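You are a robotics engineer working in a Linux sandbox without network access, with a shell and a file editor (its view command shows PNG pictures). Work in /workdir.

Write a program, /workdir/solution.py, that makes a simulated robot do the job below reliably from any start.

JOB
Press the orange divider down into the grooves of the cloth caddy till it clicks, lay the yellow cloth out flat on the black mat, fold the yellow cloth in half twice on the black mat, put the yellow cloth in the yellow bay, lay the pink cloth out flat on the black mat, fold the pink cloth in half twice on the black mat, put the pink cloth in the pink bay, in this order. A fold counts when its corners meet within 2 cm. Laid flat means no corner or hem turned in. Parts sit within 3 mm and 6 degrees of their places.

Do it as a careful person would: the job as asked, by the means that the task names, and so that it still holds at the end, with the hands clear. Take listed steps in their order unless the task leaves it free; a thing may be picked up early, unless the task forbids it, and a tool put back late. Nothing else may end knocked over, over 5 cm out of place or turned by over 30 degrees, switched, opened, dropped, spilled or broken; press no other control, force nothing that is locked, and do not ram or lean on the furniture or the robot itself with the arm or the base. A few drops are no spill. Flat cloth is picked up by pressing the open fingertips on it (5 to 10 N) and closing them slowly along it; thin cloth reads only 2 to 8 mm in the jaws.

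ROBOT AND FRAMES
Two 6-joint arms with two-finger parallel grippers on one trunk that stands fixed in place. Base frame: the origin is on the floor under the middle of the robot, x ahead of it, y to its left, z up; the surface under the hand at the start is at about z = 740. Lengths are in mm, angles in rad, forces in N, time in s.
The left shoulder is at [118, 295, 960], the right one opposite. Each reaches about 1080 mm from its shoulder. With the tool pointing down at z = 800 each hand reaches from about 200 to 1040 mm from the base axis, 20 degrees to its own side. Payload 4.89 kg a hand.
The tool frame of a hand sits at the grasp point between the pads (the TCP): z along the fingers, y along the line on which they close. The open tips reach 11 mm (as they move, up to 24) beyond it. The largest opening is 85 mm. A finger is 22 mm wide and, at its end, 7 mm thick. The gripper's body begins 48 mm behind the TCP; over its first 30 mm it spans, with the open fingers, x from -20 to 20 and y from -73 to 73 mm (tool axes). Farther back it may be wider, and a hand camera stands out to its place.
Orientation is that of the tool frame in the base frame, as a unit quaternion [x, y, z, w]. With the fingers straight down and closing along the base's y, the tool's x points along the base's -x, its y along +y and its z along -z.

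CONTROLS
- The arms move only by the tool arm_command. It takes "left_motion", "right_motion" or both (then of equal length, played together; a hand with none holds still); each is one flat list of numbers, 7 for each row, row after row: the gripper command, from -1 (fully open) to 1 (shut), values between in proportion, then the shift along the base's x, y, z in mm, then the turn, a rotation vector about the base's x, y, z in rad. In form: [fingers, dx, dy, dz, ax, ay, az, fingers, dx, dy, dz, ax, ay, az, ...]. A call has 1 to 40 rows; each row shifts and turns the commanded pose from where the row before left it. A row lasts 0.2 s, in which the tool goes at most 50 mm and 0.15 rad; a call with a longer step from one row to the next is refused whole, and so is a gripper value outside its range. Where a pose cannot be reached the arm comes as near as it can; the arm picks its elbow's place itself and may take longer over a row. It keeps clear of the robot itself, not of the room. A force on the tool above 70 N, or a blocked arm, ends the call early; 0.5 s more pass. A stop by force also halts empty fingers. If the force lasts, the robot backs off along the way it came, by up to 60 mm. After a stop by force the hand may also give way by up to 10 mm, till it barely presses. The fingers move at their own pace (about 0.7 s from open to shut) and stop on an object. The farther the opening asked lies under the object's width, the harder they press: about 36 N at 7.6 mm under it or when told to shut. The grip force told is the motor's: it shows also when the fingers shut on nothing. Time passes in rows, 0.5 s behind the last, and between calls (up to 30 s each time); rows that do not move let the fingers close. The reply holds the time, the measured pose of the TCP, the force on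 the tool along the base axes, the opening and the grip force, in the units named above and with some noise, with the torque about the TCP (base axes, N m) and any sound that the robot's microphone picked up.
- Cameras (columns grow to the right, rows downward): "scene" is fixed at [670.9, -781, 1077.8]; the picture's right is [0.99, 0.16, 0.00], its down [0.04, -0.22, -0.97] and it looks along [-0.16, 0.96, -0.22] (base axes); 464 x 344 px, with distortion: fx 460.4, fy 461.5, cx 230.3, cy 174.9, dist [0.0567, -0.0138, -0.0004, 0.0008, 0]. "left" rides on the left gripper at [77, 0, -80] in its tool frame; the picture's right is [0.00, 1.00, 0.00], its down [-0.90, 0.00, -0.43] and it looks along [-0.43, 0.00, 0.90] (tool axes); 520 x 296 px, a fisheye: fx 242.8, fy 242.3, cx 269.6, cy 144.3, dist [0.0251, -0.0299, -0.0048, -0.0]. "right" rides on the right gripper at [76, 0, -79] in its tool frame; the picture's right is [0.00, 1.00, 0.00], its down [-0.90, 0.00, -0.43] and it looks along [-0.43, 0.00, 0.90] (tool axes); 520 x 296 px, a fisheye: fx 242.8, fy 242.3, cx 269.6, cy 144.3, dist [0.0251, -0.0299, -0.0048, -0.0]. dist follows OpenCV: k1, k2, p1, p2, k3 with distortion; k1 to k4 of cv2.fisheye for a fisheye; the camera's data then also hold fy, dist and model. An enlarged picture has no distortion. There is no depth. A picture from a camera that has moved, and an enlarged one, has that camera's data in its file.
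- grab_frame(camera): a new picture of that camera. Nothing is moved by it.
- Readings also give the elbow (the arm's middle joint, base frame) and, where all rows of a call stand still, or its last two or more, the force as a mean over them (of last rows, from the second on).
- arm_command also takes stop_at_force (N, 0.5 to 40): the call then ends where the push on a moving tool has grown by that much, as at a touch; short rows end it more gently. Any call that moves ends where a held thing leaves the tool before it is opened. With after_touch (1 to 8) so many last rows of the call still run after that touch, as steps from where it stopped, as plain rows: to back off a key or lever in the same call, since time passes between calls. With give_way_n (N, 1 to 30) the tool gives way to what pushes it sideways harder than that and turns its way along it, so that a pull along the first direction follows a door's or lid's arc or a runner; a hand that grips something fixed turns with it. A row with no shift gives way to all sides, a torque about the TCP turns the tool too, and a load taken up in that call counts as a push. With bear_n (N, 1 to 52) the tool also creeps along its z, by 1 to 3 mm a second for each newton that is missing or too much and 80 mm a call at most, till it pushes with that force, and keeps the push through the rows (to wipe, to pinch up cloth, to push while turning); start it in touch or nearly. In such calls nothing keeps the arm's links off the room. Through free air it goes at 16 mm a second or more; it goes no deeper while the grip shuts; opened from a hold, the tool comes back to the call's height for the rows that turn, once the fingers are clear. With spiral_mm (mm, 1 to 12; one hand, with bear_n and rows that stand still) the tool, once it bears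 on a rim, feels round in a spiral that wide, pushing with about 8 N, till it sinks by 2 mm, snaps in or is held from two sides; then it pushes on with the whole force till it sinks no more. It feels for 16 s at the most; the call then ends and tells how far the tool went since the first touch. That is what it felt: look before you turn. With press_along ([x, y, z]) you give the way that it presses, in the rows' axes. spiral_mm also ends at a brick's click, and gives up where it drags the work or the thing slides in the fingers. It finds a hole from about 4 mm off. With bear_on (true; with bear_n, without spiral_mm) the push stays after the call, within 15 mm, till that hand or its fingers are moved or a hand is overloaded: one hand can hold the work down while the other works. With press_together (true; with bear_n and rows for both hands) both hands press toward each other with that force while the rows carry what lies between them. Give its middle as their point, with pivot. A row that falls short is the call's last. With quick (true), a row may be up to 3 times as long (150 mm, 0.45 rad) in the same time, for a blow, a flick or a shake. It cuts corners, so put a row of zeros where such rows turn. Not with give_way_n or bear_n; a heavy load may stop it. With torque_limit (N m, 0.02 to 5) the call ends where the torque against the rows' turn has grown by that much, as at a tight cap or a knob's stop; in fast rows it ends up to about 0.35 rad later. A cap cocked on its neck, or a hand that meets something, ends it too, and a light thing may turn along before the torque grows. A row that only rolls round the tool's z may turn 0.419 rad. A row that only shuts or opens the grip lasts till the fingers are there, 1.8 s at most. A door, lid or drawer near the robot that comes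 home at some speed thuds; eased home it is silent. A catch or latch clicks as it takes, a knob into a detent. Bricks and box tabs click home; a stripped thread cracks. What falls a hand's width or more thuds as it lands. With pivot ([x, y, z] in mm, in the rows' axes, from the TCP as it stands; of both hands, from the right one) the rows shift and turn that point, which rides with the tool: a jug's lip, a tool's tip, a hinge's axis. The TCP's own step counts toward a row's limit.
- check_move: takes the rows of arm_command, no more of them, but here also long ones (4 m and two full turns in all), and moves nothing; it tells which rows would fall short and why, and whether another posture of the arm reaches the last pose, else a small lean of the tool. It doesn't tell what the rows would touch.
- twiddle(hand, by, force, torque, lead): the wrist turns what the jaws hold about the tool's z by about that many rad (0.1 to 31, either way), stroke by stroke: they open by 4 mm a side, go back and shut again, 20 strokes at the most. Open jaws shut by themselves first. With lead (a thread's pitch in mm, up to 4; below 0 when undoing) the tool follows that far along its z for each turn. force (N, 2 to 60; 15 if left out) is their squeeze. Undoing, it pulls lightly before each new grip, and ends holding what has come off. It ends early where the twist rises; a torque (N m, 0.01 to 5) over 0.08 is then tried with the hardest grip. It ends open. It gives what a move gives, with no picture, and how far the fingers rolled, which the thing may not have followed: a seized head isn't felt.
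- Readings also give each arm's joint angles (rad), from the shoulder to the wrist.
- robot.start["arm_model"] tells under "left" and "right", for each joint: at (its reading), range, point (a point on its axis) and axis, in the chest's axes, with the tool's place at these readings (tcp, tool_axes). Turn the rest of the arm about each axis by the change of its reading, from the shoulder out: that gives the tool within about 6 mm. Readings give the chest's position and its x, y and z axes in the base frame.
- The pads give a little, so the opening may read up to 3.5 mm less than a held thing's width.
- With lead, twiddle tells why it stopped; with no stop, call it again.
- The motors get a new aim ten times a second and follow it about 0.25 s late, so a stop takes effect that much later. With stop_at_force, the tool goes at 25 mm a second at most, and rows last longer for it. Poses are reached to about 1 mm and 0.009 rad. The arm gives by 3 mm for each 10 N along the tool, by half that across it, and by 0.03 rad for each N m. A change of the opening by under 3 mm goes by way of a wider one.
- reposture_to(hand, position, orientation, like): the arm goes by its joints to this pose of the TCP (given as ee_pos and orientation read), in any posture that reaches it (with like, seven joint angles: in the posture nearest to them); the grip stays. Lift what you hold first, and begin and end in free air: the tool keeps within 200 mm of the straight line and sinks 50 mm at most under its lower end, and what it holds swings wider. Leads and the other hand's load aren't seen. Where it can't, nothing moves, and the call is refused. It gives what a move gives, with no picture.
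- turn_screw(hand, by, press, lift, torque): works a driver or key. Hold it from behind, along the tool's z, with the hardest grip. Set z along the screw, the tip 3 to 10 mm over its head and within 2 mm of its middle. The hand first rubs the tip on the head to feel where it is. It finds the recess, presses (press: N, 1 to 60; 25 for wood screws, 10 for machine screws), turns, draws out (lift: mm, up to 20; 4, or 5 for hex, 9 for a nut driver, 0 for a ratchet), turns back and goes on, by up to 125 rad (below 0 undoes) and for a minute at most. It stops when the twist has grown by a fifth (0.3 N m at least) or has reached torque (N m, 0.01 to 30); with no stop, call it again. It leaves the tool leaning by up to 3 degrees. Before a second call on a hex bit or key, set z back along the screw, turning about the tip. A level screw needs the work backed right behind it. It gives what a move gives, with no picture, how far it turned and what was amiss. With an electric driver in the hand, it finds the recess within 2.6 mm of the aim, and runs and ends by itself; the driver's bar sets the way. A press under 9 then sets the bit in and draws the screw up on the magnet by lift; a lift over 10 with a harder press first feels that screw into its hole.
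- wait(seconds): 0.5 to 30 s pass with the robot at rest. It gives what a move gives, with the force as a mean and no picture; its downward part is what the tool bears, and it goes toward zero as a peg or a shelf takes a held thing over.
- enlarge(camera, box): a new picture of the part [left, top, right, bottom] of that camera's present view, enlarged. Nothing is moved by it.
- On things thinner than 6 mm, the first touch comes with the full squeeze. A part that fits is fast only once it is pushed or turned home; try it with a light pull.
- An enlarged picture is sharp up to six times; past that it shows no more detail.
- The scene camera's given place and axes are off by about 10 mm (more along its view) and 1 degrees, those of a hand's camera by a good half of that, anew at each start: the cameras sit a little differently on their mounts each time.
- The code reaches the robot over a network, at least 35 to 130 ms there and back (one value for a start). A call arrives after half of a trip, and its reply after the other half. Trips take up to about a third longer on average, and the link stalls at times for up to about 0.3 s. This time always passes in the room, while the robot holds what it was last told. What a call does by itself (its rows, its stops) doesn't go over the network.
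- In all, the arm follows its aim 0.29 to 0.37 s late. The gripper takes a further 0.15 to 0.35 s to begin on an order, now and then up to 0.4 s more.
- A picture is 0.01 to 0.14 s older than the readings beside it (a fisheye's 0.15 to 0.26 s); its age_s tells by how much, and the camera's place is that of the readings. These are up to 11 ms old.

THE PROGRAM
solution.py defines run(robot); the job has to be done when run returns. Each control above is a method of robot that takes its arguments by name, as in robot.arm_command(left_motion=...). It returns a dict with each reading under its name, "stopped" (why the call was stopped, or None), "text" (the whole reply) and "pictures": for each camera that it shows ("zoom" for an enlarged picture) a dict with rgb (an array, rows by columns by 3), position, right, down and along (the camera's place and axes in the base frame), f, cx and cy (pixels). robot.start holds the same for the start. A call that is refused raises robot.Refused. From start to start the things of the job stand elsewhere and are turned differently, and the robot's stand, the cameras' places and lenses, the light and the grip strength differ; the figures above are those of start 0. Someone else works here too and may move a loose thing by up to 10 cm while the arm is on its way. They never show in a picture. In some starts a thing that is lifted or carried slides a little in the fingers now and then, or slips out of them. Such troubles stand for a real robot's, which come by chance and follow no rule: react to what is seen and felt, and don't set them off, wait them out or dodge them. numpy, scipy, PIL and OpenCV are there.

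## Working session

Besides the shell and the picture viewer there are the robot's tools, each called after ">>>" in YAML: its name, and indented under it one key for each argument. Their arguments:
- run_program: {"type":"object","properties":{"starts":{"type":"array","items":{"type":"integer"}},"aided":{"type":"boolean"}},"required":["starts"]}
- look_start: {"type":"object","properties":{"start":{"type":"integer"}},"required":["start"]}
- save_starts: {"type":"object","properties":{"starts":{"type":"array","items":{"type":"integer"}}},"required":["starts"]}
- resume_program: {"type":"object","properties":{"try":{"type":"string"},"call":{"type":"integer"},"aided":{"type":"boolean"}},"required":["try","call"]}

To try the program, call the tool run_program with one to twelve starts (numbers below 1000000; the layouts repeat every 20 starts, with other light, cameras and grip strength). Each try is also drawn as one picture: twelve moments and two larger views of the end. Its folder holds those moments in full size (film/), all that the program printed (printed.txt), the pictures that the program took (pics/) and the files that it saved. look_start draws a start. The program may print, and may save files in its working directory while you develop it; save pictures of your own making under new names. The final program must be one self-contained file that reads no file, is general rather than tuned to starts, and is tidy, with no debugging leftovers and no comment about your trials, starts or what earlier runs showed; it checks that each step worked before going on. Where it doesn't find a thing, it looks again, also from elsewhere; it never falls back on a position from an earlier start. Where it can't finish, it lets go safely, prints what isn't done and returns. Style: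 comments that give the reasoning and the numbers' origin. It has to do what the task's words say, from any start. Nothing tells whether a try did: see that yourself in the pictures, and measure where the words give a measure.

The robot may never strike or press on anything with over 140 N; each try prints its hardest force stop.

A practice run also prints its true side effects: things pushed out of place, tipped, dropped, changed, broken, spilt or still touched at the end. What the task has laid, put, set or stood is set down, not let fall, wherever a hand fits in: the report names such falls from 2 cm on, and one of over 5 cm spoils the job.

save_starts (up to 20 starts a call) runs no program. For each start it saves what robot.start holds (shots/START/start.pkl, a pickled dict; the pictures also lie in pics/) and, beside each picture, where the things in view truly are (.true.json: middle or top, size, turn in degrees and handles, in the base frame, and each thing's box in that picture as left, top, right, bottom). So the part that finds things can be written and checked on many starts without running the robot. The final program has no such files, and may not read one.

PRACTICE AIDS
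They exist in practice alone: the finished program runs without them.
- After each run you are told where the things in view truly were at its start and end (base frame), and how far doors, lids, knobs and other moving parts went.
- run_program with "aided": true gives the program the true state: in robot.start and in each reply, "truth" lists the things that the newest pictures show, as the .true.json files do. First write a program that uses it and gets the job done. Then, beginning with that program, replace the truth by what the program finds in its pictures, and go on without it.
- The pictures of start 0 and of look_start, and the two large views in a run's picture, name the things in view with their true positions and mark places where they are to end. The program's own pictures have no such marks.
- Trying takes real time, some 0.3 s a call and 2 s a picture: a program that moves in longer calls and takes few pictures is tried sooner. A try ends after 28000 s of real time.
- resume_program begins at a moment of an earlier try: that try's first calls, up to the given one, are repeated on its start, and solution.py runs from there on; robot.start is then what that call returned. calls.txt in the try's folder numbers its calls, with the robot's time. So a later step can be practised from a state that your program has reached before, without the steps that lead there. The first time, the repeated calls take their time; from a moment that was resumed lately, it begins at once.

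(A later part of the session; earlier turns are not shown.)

```bash
cd /workdir/dev; cat src/c_survey.py src/d_bench.py src/e_divider.py
```

```text
# ----------------------------------------------------------------------------------------------
# Colours, the mat and the caddy
# ----------------------------------------------------------------------------------------------

TABLE_GUESS = 740.0     # from the task's words; the calibration measures it
# Lowest and highest hue (degrees) and least saturation, once the table is made neutral grey.
# Bare wood has nearly the hue of the yellow, but a saturation of only 0.5.
COLOURS = {"yellow": (34, 58, 0.55), "pink": (-38, 2, 0.22), "orange": (13, 29, 0.5)}
# Where bright light clips the red channel, a hue drifts away from red and the colour pales.
OVEREXPOSED = {"yellow": (40, 64, 0.52), "pink": (-64, -8, 0.1), "orange": (13, 52, 0.28)}
Rectangle = namedtuple("Rectangle", "middle half yaw")


def neutral_colour(view):
    """The camera's colour cast. Most of what lies before the robot is white, grey or black."""
    plan = Plan(view, TABLE_GUESS, view.tool.p, 350, 5)
    rgb = plan.rgb[plan.seen].astype(float)
    rgb = rgb[(rgb.max(axis=1) < 250) & (rgb.min(axis=1) > 25)]
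    return np.median(rgb / rgb.mean(axis=1, keepdims=True), axis=0)


def balanced(rgb, neutral):
    """Takes out the cast. All channels are cut off at one level, so that overexposed white stays white."""
    return cv2.GaussianBlur(np.minimum(rgb / neutral, 255 / neutral.max()).astype(np.float32), (0, 0), 0.6)


def colour_mask(rgb, neutral, colour):
    def within(lowest, highest, least):
        return ((hue - lowest) % 360 < highest - lowest) & (saturation > least) & (value > 20)

    hue, saturation, value = cv2.split(cv2.cvtColor(balanced(rgb, neutral), cv2.COLOR_RGB2HSV))
    return within(*COLOURS[colour]) | within(*OVEREXPOSED[colour]) & (rgb[..., 0] > 248)


def colourfulness(rgb, neutral):
    return np.ptp(balanced(rgb, neutral), axis=2)


def blobs(mask, least):
    """The connected parts of a mask that have at least so many pixels, the largest first."""
    count, labels, stats, _ = cv2.connectedComponentsWithStats(mask.astype(np.uint8))
    sizes = stats[:, cv2.CC_STAT_AREA]
    return [labels == n for n in sorted(range(1, count), key=lambda n: -sizes[n]) if sizes[n] >= least]


def box_round(plan, mask):
    """The smallest rectangle round a mask, and the share of it that the mask fills."""
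    middle, size, degrees = cv2.minAreaRect(np.argwhere(mask)[:, ::-1].astype(np.float32))
    size = np.array(size) + 1
    return Rectangle(plan.points(middle), size * plan.cell / 2, math.radians(degrees)), mask.sum() / size.prod()


def whole_table(view, z=TABLE_GUESS):
    return Plan(view, z, view.tool.p[:2] + [150, 0], 650, 3.0)


def spot_mat(view, neutral):
    """The black mat, roughly: a dark grey rectangle with room for a spread cloth."""
    plan = whole_table(view)
    _, saturation, value = cv2.split(cv2.cvtColor(balanced(plan.rgb, neutral), cv2.COLOR_RGB2HSV))
    dark = plan.seen & (saturation < 0.2) & (value < 0.5 * np.percentile(value[plan.seen], 75))
    # Opening cuts off the narrow shadows that may join it.
    for blob in blobs(cv2.morphologyEx(dark.astype(np.uint8), cv2.MORPH_OPEN, np.ones((15, 15))), 9000):
        box, fill = box_round(plan, blob)
        if fill > 0.85 and 160 < box.half.min() and box.half.max() < 260:
            return box
    return None


def spot_bays(view, neutral):
    """The two bay floors, roughly: evenly coloured squares side by side, unlike the wrinkled cloths."""
    plan = whole_table(view)
    value = balanced(plan.rgb, neutral).max(axis=2)
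    found = {"yellow": [], "pink": []}
    for colour, floors in found.items():
        for blob in blobs(colour_mask(plan.rgb, neutral, colour) & plan.seen, 1500):
            box, fill = box_round(plan, blob)
            inner = value[ndimage.binary_erosion(blob, iterations=4)]
            if fill > 0.88 and 55 < box.half.min() and box.half.max() < 100 and inner.std() < 0.08 * inner.mean():
                floors.append(box)
    for yellow, pink in itertools.product(found["yellow"], found["pink"]):
        if abs(np.linalg.norm(yellow.middle - pink.middle) - 2 * Caddy.PATCH_OFFSET) < 30:
            return Caddy((yellow.middle + pink.middle) / 2, heading(yellow.middle - pink.middle))
    return None


class Caddy:
    """Where the caddy stands. Its axis points from the pink bay to the yellow one; the grooves lie across its middle."""

    HALF = np.array([198.0, 99.0])      # outside, along and across the axis
    FLOOR, RIM = 4.0, 40.0              # heights over the table
    BAY_OFFSET, BAY_HALF = 98.0, 94.0   # from the caddy's middle to a bay's middle; half a bay's inside
    PATCH_OFFSET, PATCH_HALF = 100.0, 80.0      # the same for the coloured patch on a bay's floor

    def __init__(self, middle, yaw):
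        self.middle, self.yaw = np.asarray(middle, float), yaw

    def outward(self, colour):
        return toward(self.yaw) * (1 if colour == "yellow" else -1)

    def bay(self, colour):
        return self.middle + self.BAY_OFFSET * self.outward(colour)


def edge_pixels(view, image, box, z, search):
    """For each side of a level rectangle, the pixels near it where the image rises most going inward."""
    corners, free = square(*box), view.unblocked()
    offsets = np.arange(-search, search + 0.01, 0.2)
    sides = []
    for start, end in zip(corners, np.roll(corners, -1, axis=0)):
        inward = across(unit(end - start))
        stations = start + np.linspace(0.06, 0.94, 45)[:, None] * (end - start)
        scans = view.pixels(at_height(stations[:, None] + offsets[:, None] * inward, z))
        rise = ndimage.gaussian_filter1d(sample(image, scans), 4, axis=1, order=1, mode="nearest")
        good = (sample(free, scans).min(axis=1) > 0.99) & (rise.max(axis=1) > 0.8)
        sides.append(scans[np.arange(len(scans)), rise.argmax(axis=1)][good])
    return sides


def edge_errors(view, sides, box, z):
    """How far those pixels, laid on the plane, miss the rectangle's sides, in mm."""
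    corners = square(*box)
    return np.concatenate([(view.on_plane(pixels, z) - start) @ across(unit(end - start))
                           for pixels, start, end in zip(sides, corners, np.roll(corners, -1, axis=0))])


def fit_edges(views, images, layout, guess, z, calibrate):
    """Fits the level rectangles that layout(values) gives to their edges in views of one camera.

    With calibrate the camera's mount is fitted too: only the true one makes the edges fall in the
    same place from every side and distance. Returns the values and the mount."""
    def misses(values):
        for view in views:
            view.remount(values[count:] if calibrate else told)
        return np.concatenate([edge_errors(view, sides, box, z) for view, found in zip(views, edges)
                               for sides, box in zip(found, layout(values))])

    def errors(values):
        # The task puts the mount within about 6 mm and 0.01 rad of the told one.
        return np.concatenate([misses(values), 0.3 * (views[0].mount - told) / np.repeat([6.0, 0.01], 3)])

    count, told = len(guess), views[0].mount
    values = np.concatenate([guess, told if calibrate else []])
    # First as wide as an uncalibrated camera may be off, then narrowly and deaf to stray edges.
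    for search, loss in ((19.0, "soft_l1"), (6.0, "cauchy"), (3.0, "cauchy")):
        edges = [[edge_pixels(view, image, box, z, search) for box in layout(values)]
                 for view, image in zip(views, images)]
        if len(misses(values)) < 60 * len(views):
            raise Trouble("too little of the outline is in sight")
        values = least_squares(errors, values, loss=loss, f_scale=search / 5, x_scale="jac", max_nfev=60).x
        typical = np.percentile(np.abs(misses(values)), 80)
    log("fit_edges", values[:count], views[0].mount[:3] - told[:3], 1000 * views[0].mount[3:], typical)
    if typical > 1.2:
        raise Trouble("the outline does not fit")
    return values[:count], views[0].mount


def fit_mat(views, mat, table):
    """The mat's exact place and the camera's mount, from views of the bare mat from several sides."""
    def layout(values):
        return [Rectangle(values[:2], values[2:4], values[4])]

    images = [-view.rgb.mean(axis=2) for view in views]
    values, mount = fit_edges(views, images, layout, [*mat.middle, *mat.half, mat.yaw], table, True)
    return layout(values)[0], mount


def fit_caddy(views, neutral, caddy, table):
    """The caddy's exact place from its floor patches; from three views or more also the camera's mount."""
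    def layout(values):
        placed, scale = Caddy(values[:2], values[2]), values[3]
        return [Rectangle(placed.middle + scale * Caddy.PATCH_OFFSET * placed.outward(colour),
                          scale * Caddy.PATCH_HALF, placed.yaw) for colour in ("yellow", "pink")]

    images = [colourfulness(view.rgb, neutral) for view in views]
    values, mount = fit_edges(views, images, layout, [*caddy.middle, caddy.yaw, 1.0], table + Caddy.FLOOR,
                              len(views) >= 3)
    return Caddy(values[:2], values[2]), mount


class Bench:
    """The workplace as the robot has found it: table height, mat and caddy."""

    def __init__(self, robot):
        self.arms = Arms(robot)
        self.eyes = Eyes(robot, self.arms)
        self.neutral = {hand: neutral_colour(self.eyes.first[hand]) for hand in HANDS}
        self.table = TABLE_GUESS
        self.mat = self.caddy = None

    def over(self, xy, height):
        return at_height(xy, self.table + height)

    def reach(self, hand, xy, height, yaw, lean=(0.0, 0.0), opening=0.0):
        """The pose with the fingertips there; at the rim of the arm's reach they lean outward as needed."""
        outward = toward(self.arms.bearing(hand, xy))
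        for more in np.arange(0.0, 0.8, 0.04):
            pose = tip_pose(self.over(xy, height), tool_axes(yaw, lean + more * outward), opening)
            if self.arms.slack(hand, pose) > 10.0:
                break
        return pose

    def park(self, hand):
        """Takes a hand out of the other's way: first sideways at a safe height, as the arms may overlap."""
        side = 1 if hand == "left" else -1
        rest = Pose(self.over(self.arms.shoulder(hand)[:2] + [370, 220], 260), tool_axes(-0.6 * side))
        p, R = self.arms.aim[hand]
        if np.linalg.norm(p - rest.p) > 5:
            high = at_height(p, max(p[2], self.table + 135))        # the fingertips clear the divider
            aside = at_height((p + rest.p) / 2, high[2])
            self.arms.follow({hand: [Pose(high, R), Pose(aside, R), rest]})

    def face(self, hand, point, yaw, distance, slant=Eyes.SLANT):
        """Turns a hand's camera on a point, from nearer the shoulder if that is all the arm can do."""
        pose = self.eyes.pose_to_see(hand, point, yaw, distance, slant)
        while self.arms.slack(hand, pose) < 15.0:
            pose = Pose(pose.p + 10.0 * unit(self.arms.shoulder(hand) - pose.p), pose.R)
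        self.arms.go({hand: pose}, opening=WIDE_OPEN)

    def look(self, hand, xy, half, yaw, distance, slant=Eyes.SLANT):
        """An enlarged picture of a square of the table."""
        self.face(hand, self.over(xy, 0), yaw, distance, slant)
        return self.eyes.close_up(hand, self.over(square(xy, half, yaw), 0))

    def search(self, hand, spot, name, first=250):
        """Looks over the table on the hand's side, from one place after another, till spot finds the thing."""
        side = 1 if hand == "left" else -1
        for y, yaw in ((first, 0.0), (150, 0.0), (450, 0.0), (250, -0.7), (250, 0.7), (0, -0.4)):
            self.arms.go({hand: Pose(self.over([540, side * y], 440), tool_axes(side * yaw))}, opening=WIDE_OPEN)
            found = spot(self.eyes.wide(hand), self.neutral[hand])
            if found is not None:
                return found
        raise Trouble(f"the {name} is nowhere to be seen")

    def survey_mat(self):
        """Finds the mat, feels the table's height on it and calibrates the left camera on its outline."""
        self.park("right")
        mat = self.search("left", spot_mat, "black mat")
        self.arms.go({"left": self.reach("left", mat.middle, 20, 0.0)}, opening=0.0)
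        self.arms.play(self.arms.rows_through({"left": [raised(self.arms.aim["left"], -45)]}, 15), stop_at_force=3)
        self.arms.stand(["left"], [0.0] * 5, bear_n=4)
        self.table = self.arms.tip("left")[2] + 0.5         # the pads give that much
        log("table", self.table)
        self.arms.go({"left": raised(self.arms.aim["left"], 100)})
        # The whole mat from three sides fixes the camera's twist, a corner from close by its place.
        views = [self.look("left", mat.middle, mat.half.max() + 40, yaw, 520) for yaw in (1.5, 0.0, -1.5)]
        whole = [box for box in (spot_mat(view, self.neutral["left"]) for view in views) if box is not None] or [mat]
        mat = max(whole, key=lambda box: box.half.prod())._replace(middle=np.mean([box.middle for box in whole], axis=0))
        corner = min(square(mat.middle, 0.8 * mat.half, mat.yaw),
                     key=lambda xy: np.linalg.norm(xy - self.arms.shoulder("left")[:2]))
        views += [self.look("left", corner, 110, yaw, 260, 0.5) for yaw in (-1.5, 0.0)]
        self.mat, self.eyes.mount["left"] = fit_mat(views, mat, self.table)

    def survey_caddy(self):
        """Finds the empty caddy and calibrates the right camera on its floor patches."""
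        self.park("left")
        caddy = self.search("right", spot_bays, "cloth caddy", 50)
        views = [self.look("right", caddy.middle, 210, yaw, distance, slant)
                 for yaw, distance, slant in ((-1.2, 330, 0.1), (0.2, 470, 0.3), (1.6, 330, 0.4))]
        self.caddy, self.eyes.mount["right"] = fit_caddy(views, self.neutral["right"], caddy, self.table)

    def find_caddy_again(self, hand):
        caddy = self.search(hand, spot_bays, "cloth caddy", 50)
        view = self.look(hand, caddy.middle, 210, self.arms.bearing(hand, caddy.middle), 400, 0.1)
        self.caddy, _ = fit_caddy([view], self.neutral[hand], caddy, self.table)


# ----------------------------------------------------------------------------------------------
# The divider
# ----------------------------------------------------------------------------------------------

# Its own frame: the origin in the middle of its lower edge, x along it, z toward the handle. It is
# a 188 x 3 x 50 mm plate under a 91 x 14 x 14 mm bar, whose rounded edges take 2.5 mm off the outline.
DIVIDER_CORNERS = np.array([*itertools.product((-94, 94), (-1.5, 1.5), (0, 50)),
                            *itertools.product((-45.5, 45.5), (-6.7, 6.7), (75, 86.5))])
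BAR_HEIGHT, BAR_WIDTH = 82.0, 14.0
COMPASS = np.array([toward(angle) for angle in np.linspace(0, 2 * math.pi, 48, endpoint=False)]).T


def placed(pose, points):
    return pose.p + np.asarray(points, float) @ pose.R.T


def spot_divider(view, neutral):
    """The divider, roughly: of the orange things of about its size the reddest, since wood can look orange too."""
    plan = whole_table(view, TABLE_GUESS + 50)
    hue = cv2.cvtColor(balanced(plan.rgb, neutral), cv2.COLOR_RGB2HSV)[..., 0]
    for blob in sorted(blobs(colour_mask(plan.rgb, neutral, "orange") & plan.seen, 120),
                       key=lambda blob: np.percentile(hue[blob], 20)):
        box, _ = box_round(plan, blob)
        if 40 < box.half.max() < 130 and box.half.min() < 60:      # seen edge on, only the bar shows
            return box.middle, box.yaw + math.pi / 2 * box.half.argmax()
    return None


def fit_divider(views, neutral, place, guess):
    """Fits the divider's pose, place(values), to how far its outline extends in every direction.

    Returns the pose and the mean miss in mm."""
    def errors(values):
        pose, misses = place(values), []
        for view, free, extents in zip(views, frees, seen):
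            pixels = view.pixels(placed(pose, DIVIDER_CORNERS))
            miss = (pixels @ COMPASS).max(axis=0) - extents
            # A corner that is out of sight may lie beyond what is seen of the outline.
            in_sight = sample(free, pixels[(pixels @ COMPASS).argmax(axis=0)])
            scale = np.linalg.norm(pose.p - view.place) / view.focal[0]
            misses.append(scale * np.where(miss > 0, miss * in_sight, miss))
        return np.concatenate(misses)

    frees, seen = [view.unblocked() for view in views], []
    for view in views:
        hull = cv2.convexHull(view.pixels(placed(place(np.asarray(guess, float)), DIVIDER_CORNERS)).astype(np.int32))
        expected = cv2.dilate(cv2.fillConvexPoly(np.zeros(view.rgb.shape[:2], np.uint8), hull, 1), np.ones((31, 31))) > 0
        mask = colour_mask(view.rgb, neutral, "orange")
        # Dilating joins the bar to the plate across their dark edges.
        parts = [blob & mask for blob in blobs(ndimage.binary_dilation(ndimage.binary_opening(mask), iterations=3), 200)]
        part = max(parts, key=lambda part: np.sum(part & expected), default=~expected)
        if not (part & expected).any():
            raise Trouble("the divider is not where it was seen")
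        seen.append((np.argwhere(part)[:, ::-1] @ COMPASS).max(axis=0))
    fit = least_squares(errors, guess, loss="soft_l1", x_scale="jac", max_nfev=60)
    log("fit_divider", fit.x, np.abs(fit.fun).mean())
    return place(fit.x), np.abs(fit.fun).mean()


class DividerJob:
    """The right hand takes the divider by its bar and presses it home, while the left one watches."""

    CARRY = Caddy.RIM + 32.0        # clears the rim even if the bar slides down to the fingertips

    def __init__(self, bench):
        self.bench, self.arms, self.eyes = bench, bench.arms, bench.eyes

    def standing(self, values):
        """Upright at x, y and yaw. The stand and the caddy hold it at the same height."""
        return Pose(self.bench.over(values, Caddy.FLOOR), turn(values[2] * UP))

    def seat(self):
        caddy = self.bench.caddy
        return self.standing([*caddy.middle, self.comfortable(caddy.middle, caddy.yaw + math.pi / 2)])

    def comfortable(self, xy, yaw):
        """Of the two yaws that lie along the divider, the one that looks away from the right shoulder."""
        bearing = self.arms.bearing("right", xy)
        return bearing + wrap(yaw - bearing, math.pi)

    def close_up(self, hand, pose, yaw, distance, slant=Eyes.SLANT):
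        middle = placed(pose, [0, 0, 45])
        self.bench.face(hand, middle, yaw, distance, slant)
        return self.eyes.close_up(hand, at_height(square(middle, 125, yaw), middle[2]))

    def find(self):
        xy, yaw = self.bench.search("right", spot_divider, "orange divider")
        guess = [*xy, self.comfortable(xy, yaw)]
        views = [self.close_up("right", self.standing(guess), guess[2] + aside, 300) for aside in (-0.9, 0.0)]
        pose, miss = fit_divider(views, self.bench.neutral["right"], self.standing, guess)
        if miss > 1.5:
            raise Trouble("the divider does not stand upright")
        return pose

    def take(self, pose):
        """Grips the bar from above, deep in the jaws so that a slide does not lose it, and draws it out."""
        grip = Pose(placed(pose, [0, 0, BAR_HEIGHT - 5]), pose.R @ tool_axes(0.0))
        self.arms.go({"right": raised(grip, 50)}, opening=60.0)
        view = self.eyes.wide("right")
        along_bar = placed(pose, [[x, y, BAR_HEIGHT + 6] for x in (-35, 0, 35) for y in (-2, 2)])
        if sample(colour_mask(view.rgb, self.bench.neutral["right"], "orange"), view.pixels(along_bar)).min() < 0.5:
            raise Trouble("the divider has been moved")
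        self.arms.go_exactly({"right": grip}, speed=80)
        self.arms.stand(["right"], [BAR_WIDTH + 8, 0.0])
        self.check_grip()
        self.arms.go({"right": raised(grip, self.CARRY)}, speed=60)
        return Pose((pose.p - grip.p) @ grip.R, grip.R.T @ pose.R)

    def check_grip(self):
        if abs(self.arms.width("right") - BAR_WIDTH) > 4.0:
            raise Trouble("the divider is not in the hand")

    @staticmethod
    def tool_for(pose, held):
        """The tool pose that brings the divider to a pose; held is its pose in the tool frame."""
        R = pose.R @ held.R.T
        return Pose(pose.p - R @ held.p, R)

    def watch(self, held):
        """Measures with the left camera how the divider sits in the jaws; it can only slide in its own plane."""
        def slid(values):
            return Pose(placed(pose, [values[0], 0, values[1]]), pose.R @ turn([0, values[2], 0]))

        self.arms.settle()
        tool = self.arms.pose("right")
        pose = Pose(placed(tool, held.p), tool.R @ held.R)
        view = self.close_up("left", pose, heading(pose.R[:, 0]) - 1.8, 400, 0.9)
        self.check_grip()
        found, _ = fit_divider([view], self.bench.neutral["left"], slid, [0.0, 0.0, 0.0])
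        # This view is good to about 2 mm, so a smaller change is more likely its own error.
        if np.abs(placed(found, DIVIDER_CORNERS) - placed(pose, DIVIDER_CORNERS)).max() < 3.0:
            return held
        return Pose((found.p - tool.p) @ tool.R, tool.R.T @ found.R)

    def enter(self, home):
        """Lowers the plate into both grooves, which leave it about 2 mm of play either way.

        Where an end lands on the rim, the torque tells which one, and the next try is further from it."""
        along, side = self.seat().R[:, 0], self.seat().R[:, 1]
        shift = 0.0
        for aside in (0.0, 0.0, 0.0, 2.0, -2.0):
            over = Pose(home.p + shift * along + aside * side + (Caddy.RIM + 1) * UP, home.R)
            self.arms.go({"right": Pose(at_height(self.arms.aim["right"].p, over.p[2]), over.R)}, speed=80)
            self.arms.go_exactly({"right": over})
            self.check_grip()
            self.arms.play(self.arms.rows_through({"right": [raised(over, -22)]}, 10), stop_at_force=5)
            self.arms.stand(["right"], [0.0] * 8, bear_n=4)
            if self.arms.pose("right").p[2] < over.p[2] - 14:
                return
            torque = np.array(self.arms.reading["right_wrist_torque"], float)
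            log("RIM", torque, self.arms.force("right"))
            shift = np.clip(shift - 1.8 * np.sign(torque @ np.cross(along, UP)), -3.6, 3.6)
        raise Trouble("the divider does not enter the grooves")

    def press_home(self, home):
        self.arms.heard.clear()
        depth = self.arms.aim["right"].p[2] - home.p[2]
        self.arms.play(self.arms.rows_through({"right": [raised(self.arms.aim["right"], -depth)]}, 25), stop_at_force=8)
        for force in (28, 40):
            self.arms.stand(["right"], [0.0] * 10, bear_n=force)
            log("DIVIDER", self.arms.heard, self.arms.pose("right").p - home.p)
            if any("snap" in sound or "click" in sound for sound in self.arms.heard):
                return
        raise Trouble("the divider did not click")

    def insert(self, held):
        """Tries until it clicks; between tries the hand steps aside so that the caddy can be measured again."""
        aside = self.arms.aim["right"]
        for tries_left in (2, 1, 0):
            self.arms.go({"right": raised(self.tool_for(self.seat(), held), self.CARRY)}, speed=120)
            held = self.watch(held)
            home = self.tool_for(self.seat(), held)
            try:
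                self.enter(home)
                return self.press_home(home)
            except Trouble as trouble:
                log("TROUBLE", trouble)
                self.check_grip()
                if not tries_left:
                    raise
            p, R = self.arms.aim["right"]
            self.arms.follow({"right": [Pose(at_height(p, aside.p[2]), R), aside]}, speed=60)
            self.bench.find_caddy_again("left")

    def let_go(self):
        self.arms.stand(["right"], [50.0])
        self.arms.go({"right": raised(self.arms.aim["right"], 70)}, speed=120)
        self.bench.park("left")

    def run(self):
        for tries_left in (2, 1, 0):
            try:
                self.insert(self.take(self.find()))
                return
            except Trouble as trouble:
                log("TROUBLE", trouble)
                if not tries_left:
                    raise
            finally:
                self.let_go()
```

```bash
cd /workdir/dev; cat src/f_outline.py src/g_spread.py src/h_pinch.py
```

```text
# ----------------------------------------------------------------------------------------------
# Seeing a cloth
# ----------------------------------------------------------------------------------------------

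CLOTH_SIDE = 300.0


def polygon_area(points):
    return abs(cv2.contourArea(np.asarray(points, np.float32)))


class Outline:
    """The outline of a cloth on the table, anticlockwise."""

    def __init__(self, plan, blob):
        contour = max(cv2.findContours(blob.astype(np.uint8), cv2.RETR_EXTERNAL, cv2.CHAIN_APPROX_NONE)[0], key=len)
        self.plan = plan
        self.mask = cv2.drawContours(np.zeros(blob.shape, np.uint8), [contour], 0, 1, -1) > 0
        self.points = plan.points(contour[::-1, 0])
        self.inside = plan.points(np.argwhere(self.mask)[:, ::-1])
        self.area = len(self.inside) * plan.cell ** 2
        self.middle = self.inside.mean(axis=0)
        self.whole = not (self.mask & ~ndimage.binary_erosion(plan.seen, iterations=2)).any()

    def corners(self):
        """The cloth's four corners, anticlockwise: the points that span the most area, right angles preferred."""
        vertices = cv2.approxPolyDP(self.points.astype(np.float32), 2.0, True)[:, 0].astype(float)
        if len(vertices) < 4:
            raise Trouble("the cloth shows no four corners")
        likeness = np.array([self.squareness(vertex) for vertex in vertices])
        choices = np.array(list(itertools.combinations(np.sort(np.argsort(-likeness)[:24]), 4)))
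        first, second = (vertices[choices[:, n + 2]] - vertices[choices[:, n]] for n in (0, 1))
        areas = first[:, 0] * second[:, 1] - first[:, 1] * second[:, 0]
        apart = np.linalg.norm(vertices[choices] - vertices[np.roll(choices, 1, axis=1)], axis=2).min(axis=1) > 50
        return vertices[choices[np.argmax(apart * areas * np.prod(0.7 + 0.3 * likeness[choices], axis=1))]]

    def squareness(self, point):
        """1 where the outline makes a clean right angle, falling toward 0 for blunt or pointed pleats."""
        misses = [(self.wedge(point, radius)[1] - math.pi / 2) / 0.5 for radius in (12.0, 26.0)]
        return math.exp(-np.sum(np.square(misses)))

    def wedge(self, corner, radius=30.0):
        """The direction in which the cloth lies from a corner, and the angle that it fills there."""
        near = self.inside[np.linalg.norm(self.inside - corner, axis=1) < radius]
        cells = radius / self.plan.cell      # the cells along the wedge's two sides count half
        return unit(near.mean(axis=0) - corner), 2 * (len(near) - cells) / cells ** 2

    def farthest(self, point, way, band):
        """From a point, straight along a way to as far as the cloth reaches within band mm to either side."""
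        offsets = self.points - point
        within = np.abs(offsets @ across(way)) < band
        if not within.any():
            raise Trouble("the cloth is not where it was expected")
        return point + way * (offsets[within] @ way).max()

    def covers(self, points):
        return self.plan.sample(self.mask, points) > 0.5


def cloth_outline(plan, neutral, colour, caddy=None, least=3000.0):
    """The largest patch of a colour, of at least so many mm2; the caddy with its coloured floors is left out."""
    mask = colour_mask(plan.rgb, neutral, colour) & plan.seen
    if caddy is not None:
        footprint = plan.cells(square(caddy.middle, Caddy.HALF + 5, caddy.yaw))
        mask = cv2.fillConvexPoly(mask.astype(np.uint8), footprint.round().astype(np.int32), 0) > 0
    if not mask.any():
        return None
    # Against the black mat a blurred edge keeps its hue far out; its colourfulness fades at the true edge.
    strength = colourfulness(plan.rgb, neutral)
    mask &= strength > 0.4 * np.median(strength[mask])
    # Closing bridges the dark lines between plies and in creases.
    bridge = cv2.getStructuringElement(cv2.MORPH_ELLIPSE, (2 * int(2.5 / plan.cell) + 1,) * 2)
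    found = blobs(cv2.morphologyEx(mask.astype(np.uint8), cv2.MORPH_CLOSE, bridge), least / plan.cell ** 2)
    return Outline(plan, found[0]) if found else None


class Cloth:
    """One cloth: finds it with the left camera, and spreads it by sliding its corners apart."""

    INSET = 16.0        # the shut fingertips, 22 by 14 mm, then lie wholly on the corner

    def __init__(self, bench, colour):
        self.bench, self.arms, self.colour = bench, bench.arms, colour
        self.last_seen = None
        yaw = wrap(bench.mat.yaw, math.pi / 2)
        self.ahead, self.aside = toward(yaw), across(toward(yaw))
        # As near the right arm as the mat allows, less a margin, or that arm could not reach the hems.
        self.place = bench.mat.middle - (bench.mat.half.min() - CLOTH_SIDE / 2 - 18.0) * (self.ahead + self.aside)

    def outline(self, view, middle, half, height=2.0, cell=1.0, hand="left"):
        plan = Plan(view, self.bench.table + height, middle, half, cell)
        return cloth_outline(plan, self.bench.neutral[hand], self.colour, self.bench.caddy, 0.05 * half ** 2)

    def spot(self, view, neutral):
        # Even folded twice it covers 150 mm square; smaller things of its colour are something else.
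        return cloth_outline(whole_table(view, self.bench.table + 10), neutral, self.colour, self.bench.caddy, 12000)

    def see(self, near=None, half=240.0, height=2.0):
        """The whole outline, from above. Where the cloth is not, or only in part, it looks again."""
        self.bench.park("right")
        near = self.last_seen if near is None else near
        for _ in range(4):
            if near is None:
                near = self.bench.search("left", self.spot, f"{self.colour} cloth", 520).middle
            found = self.outline(self.bench.look("left", near, half, 0.0, 160 + 1.4 * half, 0.15), near, half + 30, height)
            near = self.last_seen = None if found is None else found.middle
            if found is not None and found.whole:
                return found
            half = min(half + 40.0, 280.0)
        raise Trouble(f"the {self.colour} cloth cannot be seen whole")

    def still_there(self, hand, on, off):
        """Whether, seen from just above, the cloth covers the points on and leaves the points off bare."""
        view = self.bench.eyes.wide(hand)
        mask = colour_mask(view.rgb, self.bench.neutral[hand], self.colour)
        covered = sample(mask, view.pixels(self.bench.over([*on, *off], 2))) > 0.5
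        return covered[:len(on)].all() and not covered[len(on):].any()

    def slide(self, corner, inward, goal, goal_inward):
        """Presses the shut fingertips on a corner and slides it to a goal, turning it on the way."""
        arms, reach = self.arms, self.bench.reach
        start, end = corner + self.INSET * inward, goal + self.INSET * goal_inward
        twist = wrap(heading(goal_inward) - heading(inward))
        bearing = arms.bearing("left", start)
        yaw = bearing + wrap(heading(inward) + twist / 2 - math.pi / 2 - bearing, math.pi) - twist / 2
        arms.go({"left": reach("left", start, 80, yaw)}, opening=0.0)           # over the highest heap
        if not self.still_there("left", [start], [corner - 14 * inward]):
            log("TROUBLE not there")
            return
        arms.go({"left": reach("left", start, 4, yaw)}, speed=150)
        arms.stand(["left"], [0.0] * 4, bear_n=6)
        there = reach("left", end, 0, yaw + twist)
        there = raised(there, arms.aim["left"].p[2] - reach("left", start, 0, yaw).p[2])
        arms.play(arms.rows_through({"left": [there]}, 110), bear_n=6)
        arms.go({"left": raised(arms.aim["left"], 90)})

    @staticmethod
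    def matched(corners, goals):
        """The corners in the order that turns the cloth least; one that lies on a goal already keeps it."""
        def cost(order):
            ways = np.linalg.norm(order - goals, axis=1)
            return np.sum(ways ** 2) - 200.0 ** 2 * np.sum(ways < 12)

        return min((np.roll(corners, n, axis=0) for n in range(4)), key=cost)

    @staticmethod
    def lies_flat(outline, corners):
        """A turned corner shortens two sides, and a turned hem or a pleat takes away from the area."""
        sides = np.linalg.norm(corners - np.roll(corners, 1, axis=0), axis=1)
        return (sides.min() > CLOTH_SIDE - 11 and outline.area > 0.955 * CLOTH_SIDE ** 2
                and min(outline.squareness(corner) for corner in corners) > 0.4)

    def spread(self):
        """Slides corner after corner to a square on the mat until the cloth lies flat there; returns its corners."""
        goals = square(self.place, CLOTH_SIDE / 2 - 1, heading(self.ahead))
        outline = self.see(half=190.0)
        # Cloth can be pulled but not pushed, so the two corners that lead the way go first, the nearer one before.
        turns = list(np.argsort(goals @ (outline.middle - self.place)))
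        turns[:2] = sorted(turns[:2], key=lambda n: goals[n] @ self.ahead)
        for count in range(30):
            corners = self.matched(outline.corners(), goals)
            log("corners", corners, outline.area)
            misses = np.linalg.norm(corners - goals, axis=1)
            if misses.max() < 12 and self.lies_flat(outline, corners):
                log("RESULT flat", count)
                return corners
            astray = [n for n in turns if misses[n] > 6] or turns
            # A corner that does not show clearly waits out the first round: the others may draw it out.
            clear = [n for n in astray if outline.squareness(corners[n]) > 0.25]
            n = clear[0] if clear and count in (1, 2) else astray[0]
            inward = unit(outline.wedge(corners[n])[0] + unit(outline.middle - corners[n]))
            self.slide(corners[n], inward, goals[n], unit(self.place - goals[n]))
            turns.append(turns.pop(turns.index(n)))
            # Dragged by a corner, the cloth trails half its diagonal behind it.
            trailing = goals[n] + 0.7 * CLOTH_SIDE * unit(outline.middle - goals[n])
            outline = self.see(trailing, 240.0 if np.linalg.norm(trailing - self.place) > 15 else 200.0)
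        raise Trouble(f"the {self.colour} cloth will not lie flat")


# ----------------------------------------------------------------------------------------------
# Holding a cloth
# ----------------------------------------------------------------------------------------------

Grip = namedtuple("Grip", "xy yaw lean")
UPRIGHT = np.zeros(2)
DOWN = [0, 0, -1]


class Pinch:
    """Hands that hold a cloth together. Their moves are given for the point midway between them."""

    def __init__(self, bench, grips):
        self.bench, self.arms, self.grips = bench, bench.arms, grips
        self.hands = list(grips)
        self.middle = np.mean([grip.xy for grip in grips.values()], axis=0)

    def poses(self, middle, height, leans=None, opening=0.0):
        leans = leans or {}
        return {hand: self.bench.reach(hand, grip.xy - self.middle + middle, height, grip.yaw,
                                       grip.lean + leans.get(hand, UPRIGHT), opening)
                for hand, grip in self.grips.items()}

    def hover(self, opening, height=45.0):
        """The left hand goes first: it comes from looking at the cloth, across the right one's way."""
        high = self.poses(self.middle, 115, opening=opening)
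        for hand in sorted(self.hands):
            self.arms.go({hand: high[hand]}, opening=opening)
        self.arms.go_exactly(self.poses(self.middle, height, opening=opening))

    def press(self, opening, force, height=4.0):
        self.arms.go(self.poses(self.middle, height, opening=opening), speed=100)
        self.arms.stand(self.hands, [opening] * 7, bear_n=force, press_along=DOWN)

    def shut(self, force):
        self.arms.stand(self.hands, [0.0], bear_n=force, press_along=DOWN)
        self.arms.stand(self.hands, [0.0])
        log("PINCH", *[f"{self.arms.width(hand):.1f}" for hand in sorted(self.hands)])

    def holds(self):
        return all(self.arms.width(hand) > 1.0 for hand in self.hands)

    def carry(self, stations, speed=130.0, opening=0.0):
        """Moves through stations given as (middle, height) or (middle, height, {hand: more lean})."""
        poses = [self.poses(*station, opening=opening) for station in stations]
        self.arms.follow({hand: [pose[hand] for pose in poses] for hand in self.hands}, speed)

    def withdraw(self, opening, back=30.0, up=70.0):
        """Opens, and draws the fingers out along their own direction so that they do not hook the cloth."""
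        self.arms.stand(self.hands, [opening])
        out = {hand: Pose(self.arms.aim[hand].p - back * self.arms.aim[hand].R[:, 2], self.arms.aim[hand].R)
               for hand in self.hands}
        self.arms.go(out, 60)
        self.arms.go({hand: raised(pose, up) for hand, pose in out.items()}, 120)
```

```bash
cd /workdir/dev; for f in j.py k.py m2.py e25.py res2.sh pick.py; do echo "#### $f"; cat $f; done; echo "### l.py push"; grep -n "def push" -A14 l.py
```

```text
#### j.py

Q = math.pi / 2
Z3 = np.zeros(3)
def I(v): return np.round(v).astype(int).tolist()
def spread_of(C): return int(max(np.linalg.norm(a - b) for a in C for b in C))
def truth(): return np.array(TRUTH[NAMES[0]]["own_corners"], float) - [0, 0, 740]
class K(Cloth):
    def note(self, tag, two=False):
        self.bench.eyes.robot.grab_frame(camera="left"); T = truth()
        if two: log("RESULT", tag, I((T[0] - T[1])[:2]), I((T[3] - T[2])[:2]))
        else: log("RESULT", tag, I((T - T[2])[[0, 1, 3], :3 if tag[0] == "z" else 2]), *([] if tag[0] == "z" else [f"S{spread_of(T)}", int(TRUTH[NAMES[0]]["top_z"] - 740)]))
    def loose(self, p, st, speed=130):
        try: p.carry(st, speed)
        except Trouble as e: log("TROUBLE", e); p.carry(st[-1:], speed)
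    def fold1(self, C, dr=0, dl=0):
        near, far = (C[0] + C[3]) / 2, (C[1] + C[2]) / 2; ex = unit(far - near); ey = across(ex)
        p = Pinch(self.bench, {"right": Grip(near + 13 * ex + dr * ey, heading(ex), UPRIGHT), "left": Grip(far - 12 * ex + dl * ey, heading(ex), UPRIGHT)})
        p.hover(40); p.press(40, 7, 3); p.shut(7)
        m = p.middle
        p.carry([(m, 60)])
        p.grips["right"] = Grip(near + 10 * ex + dr * ey, heading(ex), -.15 * ex)
        end = m + ((self.place - m) @ ey - 113) * ey
        p.carry([(m + 32 * ey, 160), (end + 220 * ey, 160)])
        p.carry([(end + 148 * ey, 110), (end + 48 * ey, 26), (end, 9)], 100)
        self.arms.stand(HANDS, [30])
        p.carry([(end, 5), (end - 40 * ey, 5)], 40, 30); p.withdraw(30)
        o = self.see(end + 62 * ey, 180); self.note("f1", 1)
        return o
    def strip(self, o):
        C = self.matched(o.corners(), square(o.middle, np.array([150, 75]), heading(self.ahead)))
        ex = unit(C[1] + C[2] - C[0] - C[3])
        return C, ex, across(ex)
    def hem(self, o, ex, ey):
        near = self.outline(self.bench.look("left", o, 50, heading(-ey), 190), o, 45, 1, .25)
        p = [near.farthest(o + s * 23 * ex, ey, 4) for s in (-1, 1)]
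        return (p[0] + p[1]) / 2, unit(p[1] - p[0])
    def ridge2(self, ol, inset, lean, inside, lead, backs=(.7, -.1)):
        a = self.arms
        C, ex, ey = self.strip(ol)
        c, o = ol.farthest((C[0] + C[1]) / 2, -ey, 25), ol.farthest((C[2] + C[3]) / 2, ey, 25)
        o, hx = self.hem(o, ex, ey); hy = across(hx)
        p = Pinch(self.bench, {"left": Grip(o + (.5 - inside - 11 * math.cos(lean)) * hy, heading(-hy), -lean * hy), "right": Grip(c + inset * ey, heading(ey), UPRIGHT)})
        p.hover(40, 30); p.press(40, 7)
        if lead: a.play({"left": [(40, Z3, Z3)], "right": [(40 - lead, Z3, Z3)]}, bear_n=7, press_along=DOWN)
        p.shut(7); m = p.middle
        self.loose(p, [(m, 55)])
        if not (p.holds() and self.still_there("left", [], [o - d * ey for d in (15, 30, 45)])):
            log("RESULT MISS")
            p.carry([(m, 8)]); p.withdraw(50)
            for n in (2, 3):
                ol = self.see(m, 180); D = self.strip(ol)[0]; u = unit(ex * (1 if n == 3 else -1) - ey)
                self.slide(D[n], u, C[n], u)
            ol = self.see(m, 180); self.note("f1", 1)
            return False, ol
        P = lambda d, h, k=0: (m + d * ex, h, {hh: k * bk * ex for hh, bk in zip(HANDS, backs)})
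        self.loose(p, [P(0, 80), P(32, 165), P(97, 165)]); self.note("z")
        self.loose(p, [P(42, 125, .6), P(-70, 26, 1), P(-118, 10, 1)], 100)
        p.withdraw(26)
        ol = self.see(m - 60 * ex, 130, 4); self.note("f2")
        return True, ol
    def stack(self, xy, yaw=0.0):
        self.bench.look("left", xy, 55, yaw, 200, .15)
    def tip(self, ol, d):
        v = ol.points @ d
        q = ol.points[v > v.max() - 5].mean(0)
        return q + (v.max() - q @ d) * d
def begin(robot, divider=True):
    robot = Spy(robot); NAMES[:] = ["handled divider"]
    b = Bench(robot)
    b.survey_mat(); b.survey_caddy()
    if divider: DividerJob(b).run()
    return b, layout_index()
#### k.py
class G(K):
    def corner(self, ol):
        d = unit(self.ahead + self.aside); t = self.tip(ol, d)
        near = self.outline(self.bench.look("left", t - 15 * d, 55, -1.0, 200, .15), t - 15 * d, 45, 1, .25)
        m = near.inside[(near.inside @ d > (near.points @ d).max() - 25)].mean(0)
        return m + ((near.points @ d).max() - m @ d) * d, d
    def peek(self, xy):
        self.bench.eyes.close_up("right", at_height(square(xy, 38), 752))
    def cycle(self, ol, s, w, lean, force, watch=False):
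        b, a = self.bench, self.arms
        t, d = self.corner(ol)
        p = Pinch(b, {"left": Grip(t - s * d, heading(-d), -lean * d)}); m = p.middle
        p.hover(w)
        if watch: b.face("right", b.over(m, 10), 1.9, 260, 1.0)
        p.press(w, force, 4); p.shut(force); self.note("z")
        if watch: self.peek(m)
        self.loose(p, [(m - 8 * d, 35)]); self.note("z")
        if watch: self.peek(m)
        self.loose(p, [(m - 3 * d, 3)]); p.withdraw(40)
        if watch: self.peek(m)
        self.note("op")
        a.go({"left": b.reach("left", t - 16 * d, 45, heading(-d))}, opening=0.0)
        a.go({"left": b.reach("left", t - 16 * d, 5, heading(-d))}, 40)
        a.go({"left": b.reach("left", t - 16 * d, 100, heading(-d))}, 100)
        if watch: self.peek(m)
        ol = self.see(ol.middle, 130, 4); self.note("pr")
        return ol
    def pat(self, xy, yaw, h=5):
        b, a = self.bench, self.arms
        a.go({"left": b.reach("left", xy, h + 50, yaw)}, opening=0.0); a.stand(["left"], [0.0])
        a.go({"left": b.reach("left", xy, h, yaw)}, 40)
        a.go({"left": b.reach("left", xy, 120, yaw)}, 100)
    def wide2(self, ol, w, two):
        a = self.arms
        C, ex, ey = self.strip(ol)
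        c, o = ol.farthest((C[0] + C[1]) / 2, -ey, 25), ol.farthest((C[2] + C[3]) / 2, ey, 25)
        if two: g = {"left": Grip(o - 22 * ey, heading(-ey), -.4 * ey), "right": Grip(c + 38 * ey, heading(ey), .25 * ey)}
        else: g = {"left": Grip((c + o) / 2, heading(-ey), UPRIGHT)}
        p = Pinch(self.bench, g)
        p.hover(w, 30); p.press(w, 7); p.shut(7); m = p.middle; k = (w - 40) / 2
        P = lambda d, h: (m + d * ex, h)
        self.loose(p, [P(0, 80 - k), P(32, 165 - k), P(97 - k, 165 - k)]); self.note("z")
        self.loose(p, [P(42 - k, 125 - k), P(-70, 26), P(-110, 10)], 100)
        a.stand(p.hands, [30]); p.carry([P(-110, 8), P(-150 - k, 8)], 40, 30); p.withdraw(30)
        ol = self.see(m - 60 * ex, 130, 4); self.note("f2")
        return ol
    def iron(self, xy, d, floor, pitch, w):
        b, a = self.bench, self.arms
        P = lambda h, w=0: b.reach("left", xy, floor + h, heading(-d), pitch * d, w)
        a.go({"left": P(55)}, opening=0.0); a.stand(["left"], [0.0]); a.go({"left": P(4)}, 40)
        if w:
            a.stand(["left"], [0.0] * 4, bear_n=2, press_along=DOWN)
            a.stand(["left"], list(np.linspace(10, w, 5)), bear_n=2, press_along=DOWN)
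        a.go({"left": P(125, w)}, 100)
    def grab(self, ol, s, pitch):
        b = self.bench
        for k in range(3):
            t, d = self.corner(ol)
            p = Pinch(b, {"left": Grip(t - s * d, heading(-d), pitch * d)}); m = p.middle
            p.hover(85); p.press(85, 10, 3); p.shut(10)
            self.loose(p, [(m - 10 * d, 45)]); self.note("z"); b.eyes.wide("left"); log("TIP", t)
            if truth()[:, 2].min() > 41: return p, d, s
            self.loose(p, [(m - 2 * d, 4)]); p.withdraw(40, 30, 30); self.iron(t - 24 * d, d, 0, pitch, 50)
            ol = self.see(ol.middle, 130, 4); self.note("MISS"); s = min(s + 5, 30)
        raise Trouble("no grab")
    def bay1(self, ol, s, w, pitch=.35):
        b, a, cad = self.bench, self.arms, self.bench.caddy
        p, d, s = self.grab(ol, s, pitch); m = p.middle
        self.loose(p, [(m - 45 * d, 120), (m - 110 * d, 205), (m - 130 * d, 260)])
        c = cad.bay(self.colour); e = unit(self.aside - cad.outward(self.colour))
        q = Pinch(b, {"left": Grip(c, heading(-e), pitch * e)}); a1 = 72
        self.loose(q, [(c - 60 * e + 250 * self.aside, 260), (c - 60 * e, 260), (c - 60 * e, 180)])
        self.loose(q, [(c - 45 * e, 140), (c - 5 * e, 90), (c + 35 * e, 45), (c + a1 * e, 8)], 80)
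        q.withdraw(36, 35, 30); self.note("op")
        self.iron(c + (a1 + s - 26) * e, e, 4, pitch, w)
        b.look("left", c, 110, -.5, 300, .05); self.note("bay"); log("RESULT", I(np.array(TRUTH["cloth caddy"]["centre"][:2]) - [730, 0]))
        b.look("left", c + 85 * e, 55, -.5, 200, .05)
#### m2.py
class N(G):
    def trim(self, ol, xr, xl, r, w0, w1, move=None):
        a = self.arms
        C, ex, ey = self.strip(ol); c = (C[0] + C[1]) / 2
        p = Pinch(self.bench, {h: Grip(ol.farthest(c + x * ex, -ey, 10) + r * ey, heading(ex), UPRIGHT) for h, x in (("right", xr), ("left", xl))}); m = p.middle
        p.hover(w0, 30); p.press(w0, 5, 3)
        if move is None:
            a.stand(HANDS, [w1], bear_n=5, press_along=DOWN); a.stand(HANDS, [w1] * 3, bear_n=5, press_along=DOWN); p.withdraw(w1)
        else:
            p.shut(5); self.loose(p, [(m, 6), (m - move * ey, 6)], 40); p.withdraw(22)
        ol = self.see(ol.middle, 180); self.note("tr", 1)
        return ol
    def fold2(self, ol, drift=0, ahead=0, high=0, inset=13, slack=0, lean=0, yaw=0, pyaw=0):
        a, b = self.arms, self.bench
        C, ex, ey = self.strip(ol)
        c, o = ol.farthest((C[0] + C[1]) / 2, -ey, 25), ol.farthest((C[2] + C[3]) / 2, ey, 25)
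        o, hx = self.hem(o, ex, ey); hy = across(hx)
        p = Pinch(b, {"left": Grip(o - 9.2 * hy, heading(-hy), -.5 * hy), "right": Grip(c + inset * ey, heading(ey) + pyaw, .1 * ey)})
        p.hover(40, 30); p.press(40, 7); p.shut(7); m = p.middle
        def P(d, h, k=0, u=1, y=0):
            L, R = p.grips["left"], p.grips["right"]
            return {"left": b.reach("left", L.xy + (d + k * ahead / 2) * ex + (y - u * slack) * ey, h + (h > 20) * u * high / 2, L.yaw + u * yaw, L.lean + .7 * k * ex + u * lean * ey),
                    "right": b.reach("right", R.xy + (d - k * ahead / 2) * ex + y * ey, h - (h > 20) * u * high / 2, R.yaw + u * yaw, R.lean + .4 * k * ex)}
        def run(st, v=130):
            try: a.follow({h: [s[h] for s in st] for h in HANDS}, v)
            except Trouble as e: log("TROUBLE", e); a.go(st[-1], v)
        y0 = min(0, -drift)
        run([P(0, 80, 0, .5), P(32, 165, y=y0), P(97, 165, y=y0)]); self.note("z")
        run([P(30, 110, .3, y=y0 + .5 * drift), P(-70, 26, 1, y=y0 + drift), P(-118, 10, 1, y=y0 + drift)], 100)
        p.withdraw(26)
        ol = self.see(m - 60 * ex, 130, 4); self.note("f2")
        return ol
    def bay3(self, ol, s=22, pitch=0, x0=-62, w=34, path=((.25, .8), (.6, .5), (.87, .22))):
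        b, a, cad = self.bench, self.arms, self.bench.caddy
        t, d = self.corner(ol); length = 201 - s
        p = Pinch(b, {"left": Grip(t - s * d, heading(-d), UPRIGHT)}); m = p.middle
        p.hover(85); p.press(85, 9, 4); p.shut(9); ln = lambda f, v: {"left": f * pitch * v}
        self.loose(p, [(m - .06 * length * d, .3 * length), (m - .25 * length * d, .7 * length, ln(.6, d)), (m - .6 * length * d, length + 20, ln(1, d)), (m - .7 * length * d, length + 80, ln(1, d))])
        c = cad.bay(self.colour); e = unit(self.aside + cad.outward(self.colour))
        q = Pinch(b, {"left": Grip(c, heading(-e), UPRIGHT)}); x1 = 110 - s
        self.loose(q, [(*st, ln(1, e)) for st in [(c + 220 * self.aside, length + 80), (c, length + 80), (c + x0 * e, length + 30), (c + x0 * e, length)]])
        X = lambda f: c + (x0 + f * (x1 - x0)) * e
        self.loose(q, [(X(f), h * length, ln(h, e)) for f, h in path] + [(X(1), 8)], 80)
        q.withdraw(w, 35, 30); self.iron(c + 86 * e, e, 4, 0, 0)
        b.look("left", c, 110, -.5, 300, .05); self.note("bay"); log("RESULT", TRUTH[NAMES[0]]["lies_open"])
        b.look("left", c + 85 * e, 55, -.5, 200, .05)
def quick(robot):
    robot = Spy(robot); NAMES[:] = []
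    b = Bench(robot); b.survey_mat(); b.caddy = Caddy([730., 0], 0.0)
    return b, layout_index()
#### e25.py
TR = [None, (-85, 85, 35, 32, 14), (-85, 85, 35, 32, 0, 0), (-85, 85, 25, 26, 0, 4), (-85, 85, 60, 32, 12), (-125, 35, 35, 32, 10), (-85, 85, 22, 32, 12),
      (-125, 35, 30, 28, 0, 0), (-85, 85, 110, 32, 12), (-125, 125, 30, 28, 0, 6), (-85, 85, 5, 10, 10), None]
KN = [dict(drift=25), dict(drift=-25), dict(ahead=24), dict(ahead=-24), dict(high=12), dict(high=-12), dict(inset=21), dict(slack=8), dict(lean=.35), dict(lean=-.25), dict(yaw=.15), dict(yaw=-.15)]
CA = [dict(w=24), dict(pitch=.6, x0=-75), dict(pitch=-.3, x0=-50), dict(x0=-75, path=((.45, .8), (.8, .5), (.97, .22)))]
def run(robot):
    b, k = quick(robot)
    for n, colour in enumerate(("yellow", "pink")):
        NAMES[:] = [colour + " cloth"]
        kn, ca = (k + 5 * n) % 12, (k + n) % 4
        log("VARIANT |", f"T{k:02d} N{kn:02d} C{ca}", colour[0])
        f = N(b, colour)
        ol = f.fold1(f.spread())
        if TR[k]: ol = f.trim(ol, *TR[k])
        f.bay3(f.fold2(ol, **KN[kn]), **CA[ca])
#### res2.sh
#!/bin/bash
/workdir/dev/res.sh $1 200 | awk -F'VARIANT \\|' '{split($1,a," "); if(NF==1) print $0; for(i=2;i<=NF;i++) print $i, "=" a[2]}' | sed 's/PINCH/P/g; s/  */ /g; s/\[\[/[/g; s/\]\]/]/g; s/\],\[/][/g; s/\] \[/][/g' | sort
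#### pick.py
import sys, glob, re
from mont import montage
# pick.py run cols width starts pattern:offset:occurrence ...
run, cols, w = sys.argv[1], int(sys.argv[2]), int(sys.argv[3])
files = []
for s in sys.argv[4].split(','):
    d = f'/workdir/runs/{run}_start{s}'
    L = open(d + '/log.txt').read().split('\n')
    for spec in sys.argv[5:]:
        pat, off, occ = spec.split(':')
        hits = [i for i, l in enumerate(L) if re.match(pat, l)]
        if int(occ) >= len(hits): continue
        n = sum('view v/' in l for l in L[:hits[int(occ)]]) + int(off)
        files += glob.glob(f'{d}/v/{n:03d}_*.png')
montage(files, '/workdir/dev/m.png', cols, w, w)
### l.py push
15:    def push(self, ol, overlap):
16-        b, a, ex, ey = self.bench, self.arms, self.ahead, self.aside
17-        P = ol.points; near = P[P @ ex > (P @ ex).max() - 35]
18-        A, B = (near @ ey).min(), (near @ ey).max()
19-        x = (P[P @ ey > B - 5] @ ex).max() - 13
20-        go = B - A - 151
21-        if go < 3: return ol
22-        q = x * ex + (B + 7 - overlap) * ey
23-        a.go({"left": b.reach("left", q, 50, 0.0)}, opening=0.0); a.stand(["left"], [0.0]); a.go_exactly({"left": b.reach("left", q, 3, 0.0)}, 100)
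24-        a.stand(["left"], [0.0] * 5, bear_n=6)
25-        a.play(a.rows_through({"left": [Pose(a.aim["left"].p - at_height((go - min(overlap, 3)) * ey, 0), a.aim["left"].R)]}, 25), bear_n=6)
26-        a.go({"left": raised(a.aim["left"], 90)})
27-        ol = self.see(ol.middle, 130, 4); self.note(f"p{go:.0f}")
28-        return ol
29-    def bay2(self, ol, mode):
```

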